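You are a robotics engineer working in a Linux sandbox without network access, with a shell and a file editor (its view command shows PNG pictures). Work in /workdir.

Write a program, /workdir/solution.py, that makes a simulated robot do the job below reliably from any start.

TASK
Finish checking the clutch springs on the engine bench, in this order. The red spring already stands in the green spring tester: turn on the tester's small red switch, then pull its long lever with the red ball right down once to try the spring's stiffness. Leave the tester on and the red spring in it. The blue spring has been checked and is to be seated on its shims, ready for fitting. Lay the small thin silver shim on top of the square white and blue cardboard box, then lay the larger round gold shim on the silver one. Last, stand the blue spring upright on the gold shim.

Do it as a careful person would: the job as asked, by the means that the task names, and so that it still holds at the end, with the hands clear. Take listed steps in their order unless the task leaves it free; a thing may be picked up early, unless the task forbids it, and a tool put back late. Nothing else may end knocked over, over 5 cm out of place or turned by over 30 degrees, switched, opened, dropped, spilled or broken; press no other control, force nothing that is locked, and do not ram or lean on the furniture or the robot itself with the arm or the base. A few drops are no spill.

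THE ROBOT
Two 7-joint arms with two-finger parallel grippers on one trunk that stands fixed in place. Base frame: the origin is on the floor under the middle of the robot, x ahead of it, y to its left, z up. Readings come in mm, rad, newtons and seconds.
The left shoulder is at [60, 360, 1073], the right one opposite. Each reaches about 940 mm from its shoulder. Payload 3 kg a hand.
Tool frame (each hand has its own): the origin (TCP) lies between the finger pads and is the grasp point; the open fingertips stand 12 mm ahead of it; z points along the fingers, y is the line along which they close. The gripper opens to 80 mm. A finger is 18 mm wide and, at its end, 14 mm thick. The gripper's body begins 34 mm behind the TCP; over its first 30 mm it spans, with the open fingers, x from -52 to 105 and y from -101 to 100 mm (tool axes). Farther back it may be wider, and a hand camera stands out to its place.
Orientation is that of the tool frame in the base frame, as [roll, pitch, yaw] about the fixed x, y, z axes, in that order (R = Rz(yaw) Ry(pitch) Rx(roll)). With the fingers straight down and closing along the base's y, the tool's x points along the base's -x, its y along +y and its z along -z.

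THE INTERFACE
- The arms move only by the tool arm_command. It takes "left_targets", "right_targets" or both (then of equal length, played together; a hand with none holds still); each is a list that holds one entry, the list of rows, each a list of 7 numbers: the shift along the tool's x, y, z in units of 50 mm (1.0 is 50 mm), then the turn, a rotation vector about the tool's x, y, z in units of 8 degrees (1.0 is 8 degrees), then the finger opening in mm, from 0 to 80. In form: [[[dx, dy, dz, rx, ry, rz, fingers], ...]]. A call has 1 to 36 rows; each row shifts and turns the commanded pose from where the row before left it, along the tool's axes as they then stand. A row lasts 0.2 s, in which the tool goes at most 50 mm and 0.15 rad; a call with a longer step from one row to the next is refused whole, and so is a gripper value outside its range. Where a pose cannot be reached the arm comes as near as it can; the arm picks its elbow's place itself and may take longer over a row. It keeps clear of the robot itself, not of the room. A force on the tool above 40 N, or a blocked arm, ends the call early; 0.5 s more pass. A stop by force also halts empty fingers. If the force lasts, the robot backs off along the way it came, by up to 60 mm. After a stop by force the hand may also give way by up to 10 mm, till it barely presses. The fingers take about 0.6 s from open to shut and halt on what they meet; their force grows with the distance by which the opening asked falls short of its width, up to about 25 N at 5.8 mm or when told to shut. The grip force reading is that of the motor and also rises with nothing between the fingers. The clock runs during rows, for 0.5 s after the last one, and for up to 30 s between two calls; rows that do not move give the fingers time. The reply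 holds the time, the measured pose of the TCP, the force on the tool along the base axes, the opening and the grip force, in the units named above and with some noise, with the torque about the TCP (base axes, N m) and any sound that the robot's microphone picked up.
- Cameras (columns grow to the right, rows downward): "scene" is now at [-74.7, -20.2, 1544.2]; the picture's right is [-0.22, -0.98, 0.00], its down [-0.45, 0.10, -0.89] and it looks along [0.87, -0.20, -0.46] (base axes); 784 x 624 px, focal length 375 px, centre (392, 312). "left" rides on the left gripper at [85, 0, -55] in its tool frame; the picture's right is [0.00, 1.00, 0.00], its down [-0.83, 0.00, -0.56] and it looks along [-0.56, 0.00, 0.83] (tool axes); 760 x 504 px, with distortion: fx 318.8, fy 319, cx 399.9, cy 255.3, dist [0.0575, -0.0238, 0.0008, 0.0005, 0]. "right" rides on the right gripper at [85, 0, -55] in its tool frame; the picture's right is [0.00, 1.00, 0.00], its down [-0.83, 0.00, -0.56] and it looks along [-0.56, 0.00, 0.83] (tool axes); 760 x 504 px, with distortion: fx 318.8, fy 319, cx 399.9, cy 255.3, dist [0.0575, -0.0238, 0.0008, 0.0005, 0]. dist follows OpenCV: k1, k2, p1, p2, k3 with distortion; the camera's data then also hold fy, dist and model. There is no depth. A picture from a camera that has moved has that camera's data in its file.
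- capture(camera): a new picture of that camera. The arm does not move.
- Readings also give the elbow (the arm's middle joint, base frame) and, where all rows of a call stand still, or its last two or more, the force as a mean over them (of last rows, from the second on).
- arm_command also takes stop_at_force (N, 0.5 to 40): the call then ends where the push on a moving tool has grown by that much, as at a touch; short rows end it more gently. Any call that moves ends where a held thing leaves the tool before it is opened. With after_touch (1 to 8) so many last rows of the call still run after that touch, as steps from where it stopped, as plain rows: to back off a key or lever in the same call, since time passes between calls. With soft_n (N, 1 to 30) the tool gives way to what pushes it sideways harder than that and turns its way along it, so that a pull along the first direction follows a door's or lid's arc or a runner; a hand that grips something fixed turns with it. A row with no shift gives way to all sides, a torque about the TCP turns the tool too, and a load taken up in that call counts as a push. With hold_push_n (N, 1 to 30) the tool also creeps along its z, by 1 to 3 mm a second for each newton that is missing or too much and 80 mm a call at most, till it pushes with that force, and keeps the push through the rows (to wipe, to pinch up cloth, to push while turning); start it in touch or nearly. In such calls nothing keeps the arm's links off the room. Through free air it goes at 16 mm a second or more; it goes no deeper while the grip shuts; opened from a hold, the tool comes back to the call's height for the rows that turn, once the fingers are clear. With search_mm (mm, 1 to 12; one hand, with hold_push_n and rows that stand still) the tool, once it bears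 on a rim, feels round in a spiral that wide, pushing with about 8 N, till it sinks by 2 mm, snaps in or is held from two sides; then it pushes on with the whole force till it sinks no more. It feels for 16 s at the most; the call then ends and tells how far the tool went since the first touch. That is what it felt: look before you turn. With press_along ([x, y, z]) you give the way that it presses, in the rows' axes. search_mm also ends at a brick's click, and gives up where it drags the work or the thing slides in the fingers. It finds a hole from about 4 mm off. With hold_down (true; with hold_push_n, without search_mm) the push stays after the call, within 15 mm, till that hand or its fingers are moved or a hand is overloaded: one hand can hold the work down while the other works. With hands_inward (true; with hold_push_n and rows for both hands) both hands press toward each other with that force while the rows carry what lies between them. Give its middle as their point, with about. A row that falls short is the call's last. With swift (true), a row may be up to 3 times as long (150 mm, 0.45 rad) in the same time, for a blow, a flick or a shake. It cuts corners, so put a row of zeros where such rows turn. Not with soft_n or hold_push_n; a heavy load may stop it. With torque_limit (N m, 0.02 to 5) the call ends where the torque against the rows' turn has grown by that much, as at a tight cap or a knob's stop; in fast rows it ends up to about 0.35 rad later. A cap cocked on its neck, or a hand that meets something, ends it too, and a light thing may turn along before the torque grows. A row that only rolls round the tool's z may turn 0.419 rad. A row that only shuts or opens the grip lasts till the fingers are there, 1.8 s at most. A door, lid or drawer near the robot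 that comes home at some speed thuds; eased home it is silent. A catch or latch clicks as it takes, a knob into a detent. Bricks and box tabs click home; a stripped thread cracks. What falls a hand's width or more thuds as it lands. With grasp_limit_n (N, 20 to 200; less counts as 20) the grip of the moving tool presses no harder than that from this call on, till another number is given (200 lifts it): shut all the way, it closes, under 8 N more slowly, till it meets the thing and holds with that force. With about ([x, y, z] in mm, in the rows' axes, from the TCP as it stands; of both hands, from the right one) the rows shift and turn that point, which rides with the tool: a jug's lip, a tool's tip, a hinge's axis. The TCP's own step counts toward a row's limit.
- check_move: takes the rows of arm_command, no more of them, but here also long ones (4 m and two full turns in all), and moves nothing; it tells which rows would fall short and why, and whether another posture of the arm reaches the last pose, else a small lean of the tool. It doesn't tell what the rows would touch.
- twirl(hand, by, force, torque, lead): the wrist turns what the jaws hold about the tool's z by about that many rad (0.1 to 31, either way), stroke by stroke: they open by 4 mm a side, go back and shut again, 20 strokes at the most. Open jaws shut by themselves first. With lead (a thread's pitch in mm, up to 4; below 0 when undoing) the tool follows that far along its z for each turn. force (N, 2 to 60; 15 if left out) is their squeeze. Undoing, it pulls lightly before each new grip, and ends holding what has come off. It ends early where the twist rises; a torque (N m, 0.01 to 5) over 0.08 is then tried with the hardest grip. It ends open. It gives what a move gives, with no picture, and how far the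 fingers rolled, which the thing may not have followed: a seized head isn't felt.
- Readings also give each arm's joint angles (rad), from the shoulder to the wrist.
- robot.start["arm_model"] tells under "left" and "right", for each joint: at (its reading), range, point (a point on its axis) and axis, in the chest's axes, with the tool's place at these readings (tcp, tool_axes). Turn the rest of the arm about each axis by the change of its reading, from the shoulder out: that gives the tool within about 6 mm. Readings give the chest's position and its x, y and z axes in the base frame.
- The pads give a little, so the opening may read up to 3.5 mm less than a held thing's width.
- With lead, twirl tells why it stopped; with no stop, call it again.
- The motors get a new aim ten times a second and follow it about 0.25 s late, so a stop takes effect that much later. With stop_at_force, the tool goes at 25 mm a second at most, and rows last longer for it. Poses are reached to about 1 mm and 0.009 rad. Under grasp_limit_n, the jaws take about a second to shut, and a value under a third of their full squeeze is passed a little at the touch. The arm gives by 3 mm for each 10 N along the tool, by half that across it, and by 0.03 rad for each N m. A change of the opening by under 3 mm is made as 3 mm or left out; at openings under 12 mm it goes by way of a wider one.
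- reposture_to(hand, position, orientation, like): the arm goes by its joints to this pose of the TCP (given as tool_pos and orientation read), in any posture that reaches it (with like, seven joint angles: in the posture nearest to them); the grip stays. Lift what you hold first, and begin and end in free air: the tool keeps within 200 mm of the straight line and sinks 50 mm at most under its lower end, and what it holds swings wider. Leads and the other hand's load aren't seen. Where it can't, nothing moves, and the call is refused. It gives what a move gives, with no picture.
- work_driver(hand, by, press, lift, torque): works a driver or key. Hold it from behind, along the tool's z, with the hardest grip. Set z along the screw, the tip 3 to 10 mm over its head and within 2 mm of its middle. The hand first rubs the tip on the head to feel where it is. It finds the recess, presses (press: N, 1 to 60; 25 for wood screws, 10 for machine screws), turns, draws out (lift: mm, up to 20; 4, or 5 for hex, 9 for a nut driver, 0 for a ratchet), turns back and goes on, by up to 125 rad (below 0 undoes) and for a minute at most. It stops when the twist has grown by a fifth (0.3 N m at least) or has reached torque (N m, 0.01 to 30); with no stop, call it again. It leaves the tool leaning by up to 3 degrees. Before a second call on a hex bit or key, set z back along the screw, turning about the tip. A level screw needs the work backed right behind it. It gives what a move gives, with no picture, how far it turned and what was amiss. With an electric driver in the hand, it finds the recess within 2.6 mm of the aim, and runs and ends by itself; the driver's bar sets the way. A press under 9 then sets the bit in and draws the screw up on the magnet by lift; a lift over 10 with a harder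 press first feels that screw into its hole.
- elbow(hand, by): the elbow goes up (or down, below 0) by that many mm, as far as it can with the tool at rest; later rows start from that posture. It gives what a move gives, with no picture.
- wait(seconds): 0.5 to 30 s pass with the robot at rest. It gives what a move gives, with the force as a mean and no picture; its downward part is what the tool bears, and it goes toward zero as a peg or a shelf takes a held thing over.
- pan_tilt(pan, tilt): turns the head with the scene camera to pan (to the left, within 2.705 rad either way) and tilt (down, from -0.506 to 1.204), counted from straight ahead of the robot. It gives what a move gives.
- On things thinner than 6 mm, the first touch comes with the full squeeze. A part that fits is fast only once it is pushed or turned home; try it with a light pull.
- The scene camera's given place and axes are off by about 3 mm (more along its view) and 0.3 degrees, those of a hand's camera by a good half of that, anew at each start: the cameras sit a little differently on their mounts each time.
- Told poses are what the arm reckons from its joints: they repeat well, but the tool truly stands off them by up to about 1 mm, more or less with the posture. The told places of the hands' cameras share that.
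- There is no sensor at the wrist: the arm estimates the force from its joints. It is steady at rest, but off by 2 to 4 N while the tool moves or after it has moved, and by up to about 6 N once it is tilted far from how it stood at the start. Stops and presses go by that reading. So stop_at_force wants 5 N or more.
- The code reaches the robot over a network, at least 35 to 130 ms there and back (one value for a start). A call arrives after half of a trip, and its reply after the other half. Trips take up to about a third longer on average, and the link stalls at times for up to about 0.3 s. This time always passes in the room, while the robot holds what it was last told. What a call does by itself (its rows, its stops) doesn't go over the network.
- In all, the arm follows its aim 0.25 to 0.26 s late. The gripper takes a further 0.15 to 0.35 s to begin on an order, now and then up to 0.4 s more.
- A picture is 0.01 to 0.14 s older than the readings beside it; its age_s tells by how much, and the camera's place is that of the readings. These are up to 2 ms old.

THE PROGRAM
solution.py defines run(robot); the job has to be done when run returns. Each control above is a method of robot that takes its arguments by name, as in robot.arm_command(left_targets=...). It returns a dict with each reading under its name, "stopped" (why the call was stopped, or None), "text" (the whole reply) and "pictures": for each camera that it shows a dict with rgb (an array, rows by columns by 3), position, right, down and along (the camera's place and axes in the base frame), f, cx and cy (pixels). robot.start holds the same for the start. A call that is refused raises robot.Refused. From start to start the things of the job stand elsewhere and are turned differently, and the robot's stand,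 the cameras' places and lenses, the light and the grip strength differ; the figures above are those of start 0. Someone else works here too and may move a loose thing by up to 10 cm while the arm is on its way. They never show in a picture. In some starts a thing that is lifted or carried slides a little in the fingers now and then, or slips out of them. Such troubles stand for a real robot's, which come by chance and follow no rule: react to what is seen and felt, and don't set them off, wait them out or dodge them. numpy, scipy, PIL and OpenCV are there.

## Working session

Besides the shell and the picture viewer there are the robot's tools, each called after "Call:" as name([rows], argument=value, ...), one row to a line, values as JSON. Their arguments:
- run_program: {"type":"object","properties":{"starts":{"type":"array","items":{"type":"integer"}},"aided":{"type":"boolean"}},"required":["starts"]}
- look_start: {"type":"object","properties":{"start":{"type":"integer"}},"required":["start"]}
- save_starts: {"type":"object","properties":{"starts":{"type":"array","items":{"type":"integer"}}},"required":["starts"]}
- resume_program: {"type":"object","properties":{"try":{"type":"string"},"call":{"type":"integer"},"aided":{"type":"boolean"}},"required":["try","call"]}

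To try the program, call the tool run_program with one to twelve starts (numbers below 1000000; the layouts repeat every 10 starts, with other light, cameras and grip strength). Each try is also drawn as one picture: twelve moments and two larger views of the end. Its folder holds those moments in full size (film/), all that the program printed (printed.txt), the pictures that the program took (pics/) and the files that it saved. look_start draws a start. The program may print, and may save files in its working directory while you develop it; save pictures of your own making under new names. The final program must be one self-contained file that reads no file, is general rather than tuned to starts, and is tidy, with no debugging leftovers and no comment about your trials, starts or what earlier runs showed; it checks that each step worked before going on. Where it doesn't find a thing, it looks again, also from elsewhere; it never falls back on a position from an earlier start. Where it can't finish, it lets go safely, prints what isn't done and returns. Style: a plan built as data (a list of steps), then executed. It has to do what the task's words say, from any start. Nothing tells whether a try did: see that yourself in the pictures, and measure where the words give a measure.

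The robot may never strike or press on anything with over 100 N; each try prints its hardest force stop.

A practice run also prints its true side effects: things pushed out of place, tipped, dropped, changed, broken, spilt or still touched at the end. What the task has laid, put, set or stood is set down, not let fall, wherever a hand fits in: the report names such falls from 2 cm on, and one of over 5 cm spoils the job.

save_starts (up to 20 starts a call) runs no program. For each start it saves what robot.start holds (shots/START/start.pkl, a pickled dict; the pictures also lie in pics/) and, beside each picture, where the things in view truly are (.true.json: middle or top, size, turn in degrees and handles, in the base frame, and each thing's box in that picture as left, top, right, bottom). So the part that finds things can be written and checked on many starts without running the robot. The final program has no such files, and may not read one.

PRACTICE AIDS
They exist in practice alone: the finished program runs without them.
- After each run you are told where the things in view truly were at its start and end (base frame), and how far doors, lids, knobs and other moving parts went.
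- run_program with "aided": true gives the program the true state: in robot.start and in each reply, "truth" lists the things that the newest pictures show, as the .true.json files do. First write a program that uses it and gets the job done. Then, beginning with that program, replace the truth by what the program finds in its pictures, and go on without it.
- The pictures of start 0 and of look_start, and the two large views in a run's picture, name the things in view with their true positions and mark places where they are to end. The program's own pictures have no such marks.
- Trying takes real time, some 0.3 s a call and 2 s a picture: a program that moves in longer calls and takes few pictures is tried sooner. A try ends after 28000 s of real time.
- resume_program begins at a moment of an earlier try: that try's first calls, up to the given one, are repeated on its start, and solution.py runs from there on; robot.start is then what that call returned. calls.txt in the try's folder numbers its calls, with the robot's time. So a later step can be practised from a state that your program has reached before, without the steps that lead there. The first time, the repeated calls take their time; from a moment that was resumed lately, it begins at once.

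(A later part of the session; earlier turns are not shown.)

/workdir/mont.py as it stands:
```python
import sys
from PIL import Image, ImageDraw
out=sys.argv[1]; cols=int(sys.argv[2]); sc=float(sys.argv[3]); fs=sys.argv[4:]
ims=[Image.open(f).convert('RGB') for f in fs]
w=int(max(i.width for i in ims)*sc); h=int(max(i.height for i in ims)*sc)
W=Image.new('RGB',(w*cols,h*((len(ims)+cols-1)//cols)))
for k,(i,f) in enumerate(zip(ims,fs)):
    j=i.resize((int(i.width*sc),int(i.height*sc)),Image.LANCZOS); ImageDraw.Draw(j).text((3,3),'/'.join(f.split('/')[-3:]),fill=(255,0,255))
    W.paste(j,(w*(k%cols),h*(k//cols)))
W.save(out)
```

```bash
cd /workdir; cat runs/008_start0/printed.txt | cut -c1-250 | sed 's/(right hand).*//; s/the force on the tool changed.*//' | grep -v TEXT | sed 's/\.0,/,/g; s/\.0\]/]/g'
```

```text
go right [ 350 -420 1350] -> [ 349.9 -420.  1350.2] rot err 0.25 F [1.3, -0.3, -0.6] w 79.9 stop None t 1.8
go left [ 636  173 1020] -> [ 635.2  173.2 1019.6] rot err 0.38 F [-0.4, -0.8, 0.9] w 38.2 stop None t 4.8
     [('m valve shim', [636, 173, 881], 0), ('utch kit box', [691, -5, 905], 0), (' height shim', [533, -55, 883], 0), ('lutch spring', [513, -182, 892], 0)]
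go left [636. 173. 955.] -> [636.4 172.7 955.4] rot err 0.42 F [0.3, 0.7, 0.7] w 38.2 stop None t 5.8
     [('m valve shim', [636, 173, 881], 0), ('utch kit box', [691, -5, 905], 0), (' height shim', [533, -55, 883], 0), ('lutch spring', [513, -182, 892], 0)]
go left [636. 173. 897.] -> [635.5 172.8 896.2] rot err 0.38 F [1.8, 0.4, 1.2] w 38.2 stop None t 7.3
go left [636. 173. 886.] -> [635.9 174.3 892. ] rot err 0.25 F [-0.5, 0.8, 0.9] w 38.2 stop stopped in row 8 (left hand): 
     [('m valve shim', [636, 173, 881], 0), ('utch kit box', [691, -5, 905], 0), (' height shim', [533, -55, 883], 0), ('lutch spring', [513, -182, 892], 0)]
grip left 0 23.5 24.5 [635.9, 174.3, 892.2] F [0, 0.3, 0.8]
     [('m valve shim', [635, 174, 881], 0), ('utch kit box', [691, -5, 905], 0), (' height shim', [533, -55, 883], 0), ('lutch spring', [513, -182, 892], 0)]
go left [636. 173. 922.] -> [635.7 172.  921.8] rot err 0.22 F [-0.2, 1.4, 0.8] w 23.5 stop None t 12.0
     [('m valve shim', [635, 173, 911], 1), ('utch kit box', [691, -5, 905], 0), (' height shim', [533, -55, 883], 0), ('lutch spring', [513, -182, 892], 0)]
go left [636. 173. 982.] -> [636.3 173.4 981.4] rot err 0.22 F [-0.8, 2.5, -0.9] w 23.5 stop None t 13.5
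go left [691.  -5. 982.] -> [691.   -4.8 982.8] rot err 0.19 F [1.1, 2, 1.8] w 23.5 stop None t 15.7
     [('m valve shim', [690, -5, 972], 0), ('utch kit box', [691, -5, 905], 0), (' height shim', [533, -55, 883], 0), ('lutch spring', [513, -182, 892], 0), ('upper coils', [830, -170, 967], None), ('lutch spring', [830.
go left [691.  -5. 946.] -> [691.6  -5.1 946. ] rot err 0.12 F [-0.8, 0.3, -0.5] w 23.5 stop None t 17.1
     [('m valve shim', [691, -5, 935], 0), ('utch kit box', [691, -5, 905], 0), (' height shim', [533, -55, 883], 0), ('lutch spring', [513, -182, 892], 0), ('lutch spring', [830, -170, 942], 0), ('upper coils', [830, 
go left [691.  -5. 936.] -> [692.4  -5.1 942.1] rot err 0.44 F [0, 1.8, 1.8] w 23.5 stop stopped in row 10 (left hand): 
     [('m valve shim', [691, -5, 931], 0), ('utch kit box', [691, -5, 905], 0), (' height shim', [533, -55, 883], 0), ('lutch spring', [513, -182, 892], 0), ('lutch spring', [830, -170, 942], 0), ('upper coils', [830, 
grip left 38 38.4 0.0 [692.4, -5.1, 942.2] F [0.4, 1.8, 0.7]
     [('m valve shim', [691, -5, 931], 0), ('utch kit box', [691, -5, 905], 0), (' height shim', [533, -55, 883], 0), ('lutch spring', [513, -182, 892], 0), ('lutch spring', [830, -170, 942], 0), ('upper coils', [830, 
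go left [ 691.   -5. 1020.] -> [ 690.4   -5.6 1020.1] rot err 0.13 F [1.7, 0.4, -0.3] w 38.4 stop None t 23.1
     [('m valve shim', [691, -5, 931], 0), ('utch kit box', [691, -5, 905], 0), (' height shim', [533, -55, 883], 0), ('lutch spring', [513, -182, 892], 0), ('upper coils', [830, -170, 967], None), ('lutch spring', [830.
go left [ 533  -55 1020] -> [ 532.8  -53.4 1019.1] rot err 0.24 F [0.5, 2.4, -0.7] w 54.5 stop None t 24.8
     [('m valve shim', [691, -5, 931], 0), ('utch kit box', [691, -5, 905], 0), (' height shim', [533, -55, 883], 0), ('lutch spring', [513, -182, 892], 0), ('upper coils', [513, -182, 917], None), ('upper coils', [830.0
go left [533. -55. 955.] -> [532.6 -55.6 955.6] rot err 0.25 F [0.1, 1.4, -0.3] w 54.5 stop None t 25.8
     [('m valve shim', [691, -5, 931], 0), ('utch kit box', [691, -5, 905], 0), (' height shim', [533, -55, 883], 0), ('lutch spring', [513, -182, 892], 0), ('upper coils', [513, -182, 917], None), ('upper coils', [830.0
go left [533. -55. 897.] -> [532.8 -55.4 897.7] rot err 0.34 F [0.6, 1.2, 1.8] w 54.5 stop None t 27.3
go left [533. -55. 886.] -> [532.7 -55.3 892.1] rot err 0.34 F [-0.9, 2.7, 2.1] w 54.5 stop stopped in row 8 (left hand): 
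     [('m valve shim', [691, -5, 931], 0), ('utch kit box', [691, -5, 905], 0), (' height shim', [533, -55, 883], 0), ('lutch spring', [513, -182, 892], 0), ('upper coils', [513, -182, 917], None), ('lutch spring', [830.
grip left 0 38.4 25.0 [532.5, -55.3, 892.2] F [-0.7, 0.8, 0.6]
     [('m valve shim', [691, -5, 931], 0), ('utch kit box', [691, -5, 905], 0), (' height shim', [533, -55, 883], 0), ('lutch spring', [513, -182, 892], 0), ('upper coils', [513, -182, 917], None), ('lutch spring', [830.
go left [533.  -55.  922.1] -> [533.8 -54.7 921.9] rot err 0.34 F [0.1, 1.4, 0.3] w 38.4 stop None t 32.8
     [('m valve shim', [691, -5, 931], 0), ('utch kit box', [691, -5, 905], 0), (' height shim', [534, -54, 913], 0), ('lutch spring', [513, -182, 892], 0), ('upper coils', [513, -182, 917], None), ('lutch spring', [830.
go left [533.  -55.  982.1] -> [532.8 -55.3 982.1] rot err 0.21 F [0.7, 0.9, -1.3] w 38.4 stop None t 34.3
go left [691.   -5.  982.1] -> [690.6  -4.8 982.7] rot err 0.36 F [-1.1, 0.3, 0.6] w 38.4 stop None t 36.3
     [('m valve shim', [691, -5, 931], 0), ('utch kit box', [691, -5, 905], 0), (' height shim', [691, -4, 973], 0), ('lutch spring', [513, -182, 892], 0), ('upper coils', [830, -170, 967], None), ('lutch spring', [830.0
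go left [691.   -5.  948.1] -> [691.   -4.3 947.7] rot err 0.17 F [1.3, 1.1, 0.2] w 38.4 stop None t 37.8
     [('m valve shim', [691, -5, 931], 0), ('utch kit box', [691, -5, 905], 0), (' height shim', [691, -4, 939], 0), ('lutch spring', [513, -182, 892], 0), ('lutch spring', [830, -170, 942], 0), ('upper coils', [830, -
go left [691.   -5.  938.1] -> [691.8  -5.5 944. ] rot err 0.15 F [-0.5, -0.2, 2.8] w 38.4 stop stopped in row 10 (left hand): 
     [('m valve shim', [691, -5, 931], 0), ('utch kit box', [691, -5, 905], 0), (' height shim', [692, -5, 935], 0), ('lutch spring', [513, -182, 892], 0), ('lutch spring', [830, -170, 942], 0), ('upper coils', [830, -
grip left 54 53.5 0.2 [691.8, -5.5, 943.9] F [-1, -0.3, 2.4]
     [('m valve shim', [691, -5, 931], 0), ('utch kit box', [691, -5, 905], 0), (' height shim', [692, -5, 935], 0), ('lutch spring', [513, -182, 892], 0), ('lutch spring', [830, -170, 942], 0), ('upper coils', [830, -
go left [ 691.   -5. 1020.] -> [ 690.6   -4.9 1019.7] rot err 0.1 F [-0.2, 1.4, -0.2] w 53.5 stop None t 43.8
     [('m valve shim', [691, -5, 931], 0), ('utch kit box', [691, -5, 905], 0), (' height shim', [692, -5, 935], 0), ('lutch spring', [513, -182, 892], 0), ('upper coils', [830, -170, 967], None), ('lutch spring', [830.0
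go left [ 513 -182 1020] -> [ 513.8 -181.9 1020.4] rot err 0.72 F [0.3, 1.3, 0.4] w 49.4 stop None t 45.9
     [('m valve shim', [691, -5, 931], 0), ('utch kit box', [691, -5, 905], 0), (' height shim', [692, -5, 935], 0), ('lutch spring', [513, -182, 892], 0), ('upper coils', [513, -182, 917], None), ('upper coils', [830,
go left [ 513. -182.  955.] -> [ 512.5 -182.4  954.8] rot err 0.43 F [-0.6, 2.1, -1.3] w 49.4 stop None t 47.0
     [('m valve shim', [691, -5, 931], 0), ('utch kit box', [691, -5, 905], 0), (' height shim', [692, -5, 935], 0), ('lutch spring', [513, -182, 892], 0), ('upper coils', [513, -182, 917], None), ('upper coils', [830,
go left [ 513. -182.  903.] -> [ 512.7 -182.3  903.1] rot err 0.19 F [-0.2, -0.2, 0.6] w 49.4 stop None t 48.4
     [('m valve shim', [691, -5, 931], 0), ('utch kit box', [691, -5, 905], 0), (' height shim', [692, -5, 935], 0), ('lutch spring', [513, -182, 892], 0), ('upper coils', [513, -182, 917], None), ('lutch spring', [830.0
grip left 0 31.0 25.1 [512.9, -182, 902.7] F [-0.1, -1.4, 1.6]
     [('m valve shim', [691, -5, 931], 0), ('utch kit box', [691, -5, 905], 0), (' height shim', [692, -5, 935], 0), ('lutch spring', [513, -182, 893], 0), ('upper coils', [513, -182, 918], None), ('lutch spring', [830.0
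go left [ 513.  -182.   933.1] -> [ 513.1 -182.3  933.8] rot err 0.23 F [0.5, 0.7, -0.5] w 31.0 stop None t 51.4
     [('m valve shim', [691, -5, 931], 0), ('utch kit box', [691, -5, 905], 0), (' height shim', [692, -5, 935], 0), ('lutch spring', [513, -182, 924], 0), ('upper coils', [513, -182, 949], None), ('lutch spring', [830.0
go left [ 513.  -182.   993.1] -> [ 512.6 -181.7  992.7] rot err 0.3 F [-0.5, 0.2, 0.2] w 31.0 stop None t 52.7
go left [691.   -5.  993.1] -> [691.6  -5.7 992.1] rot err 0.38 F [-0.3, 1.2, -0.9] w 30.7 stop None t 55.5
     [('m valve shim', [691, -5, 931], 0), ('utch kit box', [691, -5, 905], 0), (' height shim', [692, -5, 935], 0), ('lutch spring', [692, -6, 982], 0), ('upper coils', [692, -6, 1007], None), ('upper coils', [830, -1
go left [691.   -5.  965.1] -> [690.9  -4.6 965.2] rot err 0.39 F [-0.1, 0.7, 0.4] w 30.7 stop None t 56.7
     [('m valve shim', [691, -5, 931], 0), ('utch kit box', [691, -5, 905], 0), (' height shim', [692, -5, 935], 0), ('lutch spring', [691, -4, 955], 0), ('upper coils', [691, -4, 980], None), ('upper coils', [830, -17
go left [691.   -5.  955.1] -> [691.5  -5.  960.2] rot err 0.43 F [-0.5, 1, 2.4] w 24.7 stop stopped in row 14 (left hand): 
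     [('m valve shim', [692, -5, 931], 0), ('utch kit box', [691, -5, 905], 0), (' height shim', [692, -5, 935], 0), ('lutch spring', [692, -5, 950], 0), ('upper coils', [692, -5, 975], None), ('upper coils', [830, -17
grip left 50 49.7 0.1 [691.5, -5, 960.2] F [-0.5, 0.9, 1.6]
     [('m valve shim', [692, -5, 931], 0), ('utch kit box', [691, -5, 905], 0), (' height shim', [692, -5, 935], 0), ('lutch spring', [692, -5, 950], 0), ('upper coils', [692, -5, 975], None), ('upper coils', [830, -17
go left [ 691.   -5. 1020.] -> [ 690.6   -4.2 1019.9] rot err 0.38 F [0.4, 0.8, 1.2] w 49.7 stop None t 63.0
     [('m valve shim', [692, -5, 931], 0), ('utch kit box', [691, -5, 905], 0), (' height shim', [692, -5, 935], 0), ('lutch spring', [692, -5, 950], 0), ('upper coils', [692, -5, 975], None), ('upper coils', [830, -17
     [('m valve shim', [692, -5, 931], 0), ('utch kit box', [691, -5, 905], 0), (' height shim', [692, -5, 935], 0), ('lutch spring', [692, -5, 950], 0), ('upper coils', [692, -5, 975], None), ('upper coils', [830, -17
```

```bash
cd /workdir; P=runs/008_start0/pics; ls $P/*.png | wc -l;  python3 mont.py v/a.png 3 0.66 $(ls $P/*left.png | sed -n '5p;7p;11p;16p;17p;18p;21p;25p;26p;27p;28p;31p')
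```

```text
34
```

View /workdir/v/a.png

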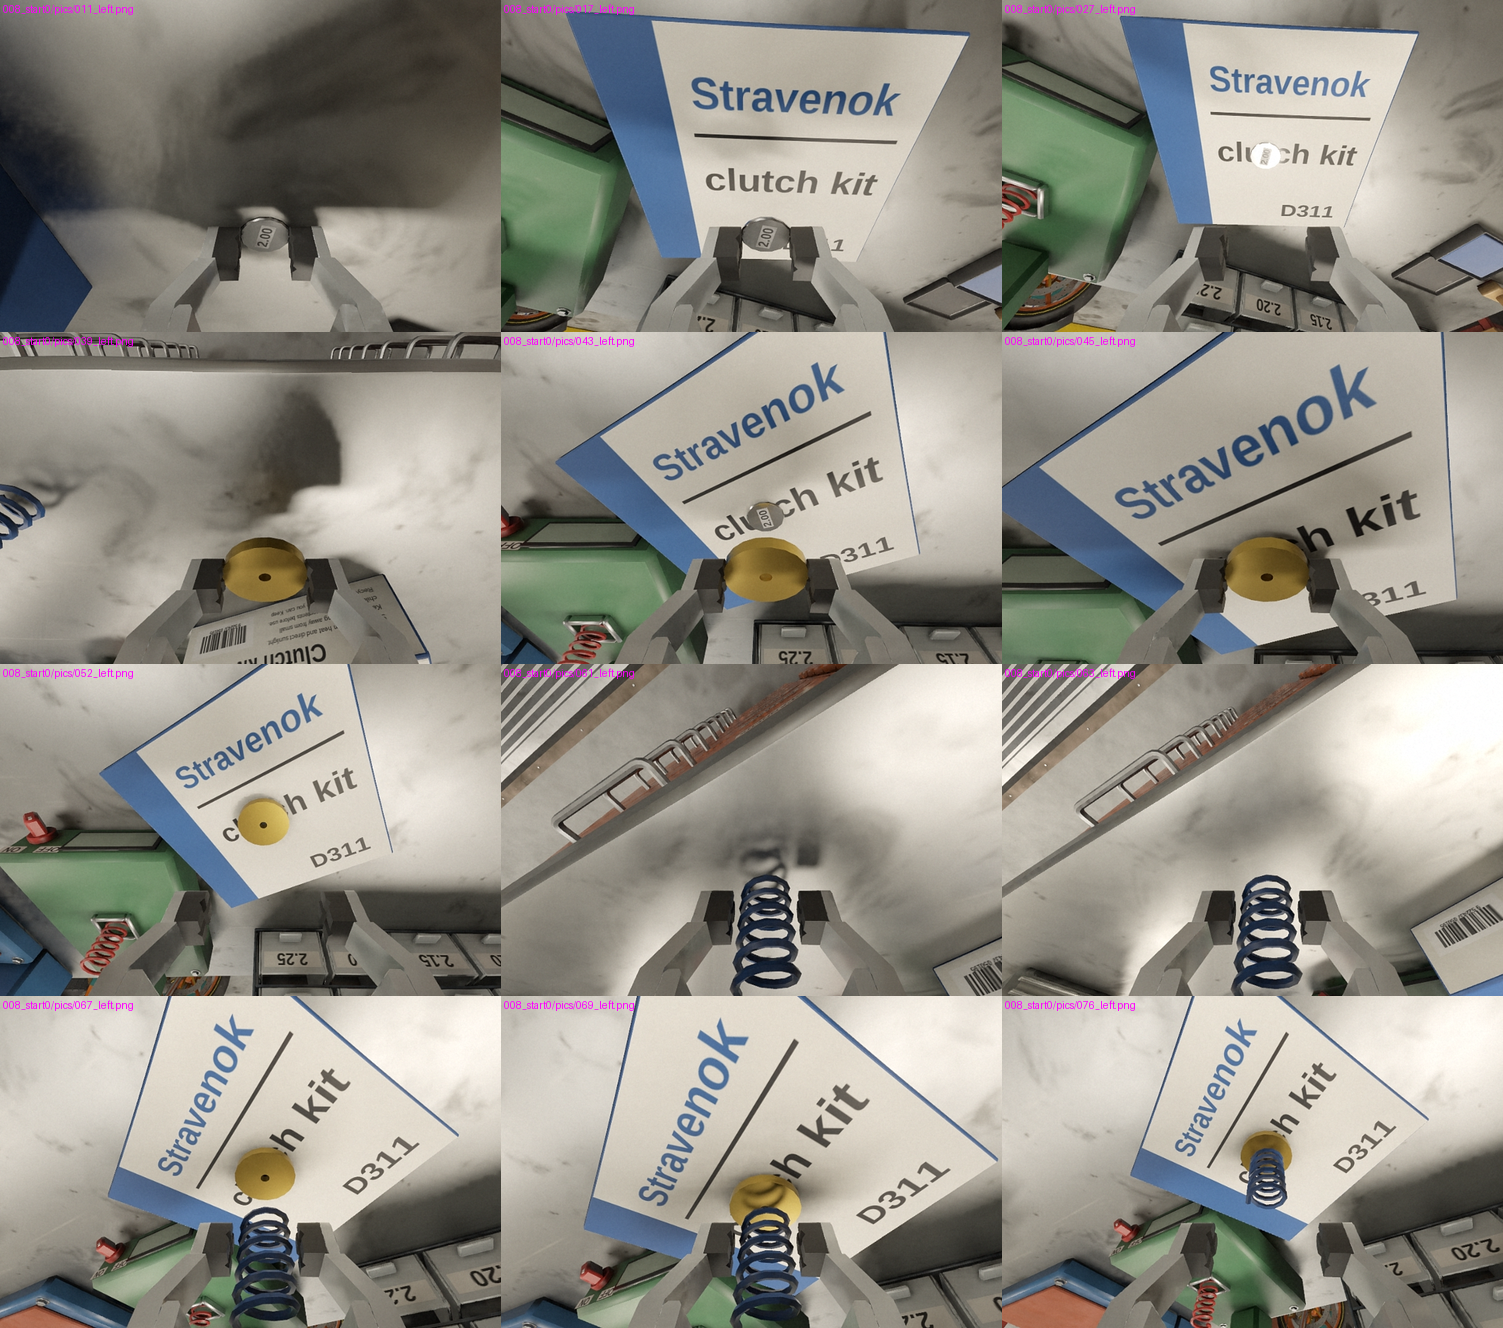

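```bash
cd /workdir; cat > motion0.py <<'E'
import numpy as np, cv2, json, pickle
from scipy.spatial.transform import Rotation
BENCH=880.0
def pose(xyz, yaw=0.0, lean=0.0, roll=0.0):
    return np.array([*xyz, yaw, lean, roll], float)
def axes(p):
    return (Rotation.from_euler("ZY", [p[3], -p[4]], degrees=True).as_matrix() @ np.diag([-1.0, 1.0, -1.0])
            @ Rotation.from_euler("z", p[5], degrees=True).as_matrix())
LOG=[]
class Arm:
    def __init__(self, robot, side):
        self.robot, self.side, self.reply = robot, side, robot.start
        self.opening = 80.0
        self.pose = pose(self.position)
        self.aim = (self.position, self.rotation)
        self.shoulder=np.array([60,360 if side=='left' else -360,1073.])
    position = property(lambda s: np.array(s.reply[s.side + "_tool_pos"], float))
    rotation = property(lambda s: Rotation.from_euler("xyz", s.reply[s.side + "_orientation"]).as_matrix())
    force = property(lambda s: np.array(s.reply[s.side + "_contact_force"], float))
    width = property(lambda s: s.reply[s.side + "_width"])
    def send(self, rows, **options):
        self.reply = self.robot.arm_command(**{self.side + "_targets": [rows]}, **options)
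        extra=[l for l in self.reply['text'].split('\n') if not l.startswith(('left','right','t:','chest','head','stops so'))]
        LOG.append(('move',self.side,self.reply['t'],self.position.tolist(),self.width,self.force.tolist(),extra))
    def move(self, *stops, step=40.0, opening=None, loaded=False, **options):
        if opening is not None: self.opening=opening
        way=[]; last=self.pose
        for stop in stops:
            n=int(np.ceil(max(np.linalg.norm(stop[:3]-last[:3])/step, np.abs(stop[3:]-last[3:]).sum()/7.0, 1)))
            way+=[last+(stop-last)*k/n for k in range(1,n+1)]; last=stop
        if step>10: way.append(last)
        for i in range(0,len(way),36):
            rows=[]; p,R=self.aim
            for w in way[i:i+36]:
                Q=axes(w)
                rows.append([*map(float,R.T@(w[:3]-p)/50),*map(float,Rotation.from_matrix(R.T@Q).as_rotvec(degrees=True)/8),float(self.opening)])
                p,R=w[:3],Q
            self.send(rows,**options)
            self.pose=w.copy(); self.aim=(p.copy(),R)
            if self.reply['stopped'] or (not loaded and np.linalg.norm(self.position-p)>4):
                self.pose[:3]=self.position; self.aim=(self.position,R if 'changed by' in (self.reply['stopped'] or '') else self.rotation)
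                return False
        if not loaded:
            self.aim=((p+self.position)/2, R@Rotation.from_rotvec(Rotation.from_matrix(R.T@self.rotation).as_rotvec()*0.3).as_matrix())
        return True
    def grip(self,w,n=1):
        self.opening=w; self.send([[0,0,0,0,0,0,float(w)]]*n); return self.width
    def look(self,tag):
        r=self.robot.capture(camera=self.side); pic=r['pictures'][self.side]
        LOG.append(('pic',tag,self.side,pic['position'].tolist(),r.get('truth'),self.position.tolist(),self.reply[self.side+'_orientation'],self.width))
        self.truth={t['name']:t for t in r.get('truth',[]) if not (t['name'] in('clutch spring','upper coils') and t['centre'][1]<-60 and t['centre'][0]>815)}
        return pic
    def az(self,p): return np.degrees(np.arctan2(p[1]-self.shoulder[1],p[0]-self.shoulder[0]))
E
cat > ex6.py <<'E'
def run(robot):
  try:
    L,Rr=Arm(robot,'left'),Arm(robot,'right')
    T={t['name']:t for t in robot.start['truth']}
    knob=np.array(T['spring tester switch']['pivot']); 
    L.move(pose([400,420,1250]))
    Rr.move(pose([500,-230,1170],0,8)); Rr.look('surveyR')
    Rr.move(pose(knob+[-70,0,110],0,5),opening=30); Rr.look('knob1')
    Rr.move(pose(knob+[-22,0,55],0,0)); Rr.look('knob2')
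    Rr.move(pose(knob+[-150,0,250],0,20),opening=80)
    ball=knob+[63,5,391]
    p=pose(ball,0,48,-90); R=axes(p)
    Rr.move(pose(ball-170*R[:,2],0,48,0)); Rr.look('ball1')
    Rr.move(pose(ball-90*R[:,2]-23*R[:,1]*-1,0,48,-90)); Rr.look('ball2')
    Rr.move(pose([380,-480,1280]))
    for y in (420,170,-80):
        L.move(pose([500,y,1150],0,8)); L.look('survey'); T.update(L.truth)
    box=np.array(T['clutch kit box']['centre'])
    for name,w,zg,zp in (('2.00 mm valve shim',40,None,930),('ride height shim',56,None,932),('clutch spring',54,903,938)):
      for attempt in range(2):
        p=np.array(T[name]['centre'][:2]); az=L.az(p); u=np.array([np.cos(np.radians(az)),np.sin(np.radians(az))])
        lean=8
        L.move(pose([*(p-60*u),1080],az,0),opening=w); L.look('mid '+name); T.update(L.truth); p=np.array(T[name]['centre'][:2])
        L.move(pose([*(p-20*u),1000],az,0)); L.look('look '+name); T.update(L.truth); p=np.array(T[name]['centre'][:2])
        if zg is None: g=p-u*(12*np.sin(np.radians(lean))-4)
        else: g=p
        L.move(pose([*g,955],az,lean)); L.look('hover '+name); T.update(L.truth)
        if np.linalg.norm(p-T[name]['centre'][:2])>3: print('moved',name); continue
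        if zg is None:
            L.move(pose([*g,898],az,lean),step=12)
            L.move(pose([*g,888],az,lean),step=1,stop_at_force=5)
        else: L.move(pose([*g,zg],az,lean),step=12)
        z0=L.position[2]
        wd=L.grip(0)
        L.move(pose([*g,z0+20],az,lean),step=8)
        L.move(pose([*g,z0+75],az,lean),step=20); L.look('lifted '+name); T.update(L.truth)
        held=np.array(T[name]['centre'][:2])-L.position[:2]
        print(name[:8],'z0',z0,'w',wd,L.width,'tilt',T[name].get('tilt'),end=' | ')
        if L.width<15: continue
        box=np.array(T['clutch kit box']['centre']); az2=L.az(box); u2=np.array([np.cos(np.radians(az2)),np.sin(np.radians(az2))])
        q=box[:2]-(held@u)*u2
        L.move(pose([*(q-10*u2),z0+95],az2,lean),step=25); L.look('over '+name); T.update(L.truth)
        if np.linalg.norm(box-T['clutch kit box']['centre'])>3: print('box moved'); return
        print('w',L.width,'tilt',T[name].get('tilt'),end=' | ')
        if L.width<15: continue
        L.move(pose([*q,z0+zp-880+8],az2,lean),step=10)
        L.move(pose([*q,z0+zp-880-5],az2,lean),step=1,stop_at_force=5); print('dz',round(L.position[2]-z0-zp+880,1),end=' ')
        L.grip(w,2)
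        L.move(pose([*q,1015],az2,lean),step=15); L.look('placed '+name); T.update(L.truth)
        print(np.array(T[name]['centre'])-box)
        L.move(pose([*(q-80*u2),1080],az2,0)); L.look('after '+name)
        break
  finally:
    pickle.dump(LOG,open('log.pkl','wb'))
E
cat motion0.py ex6.py > solution.py
```

```text
(no output)
```

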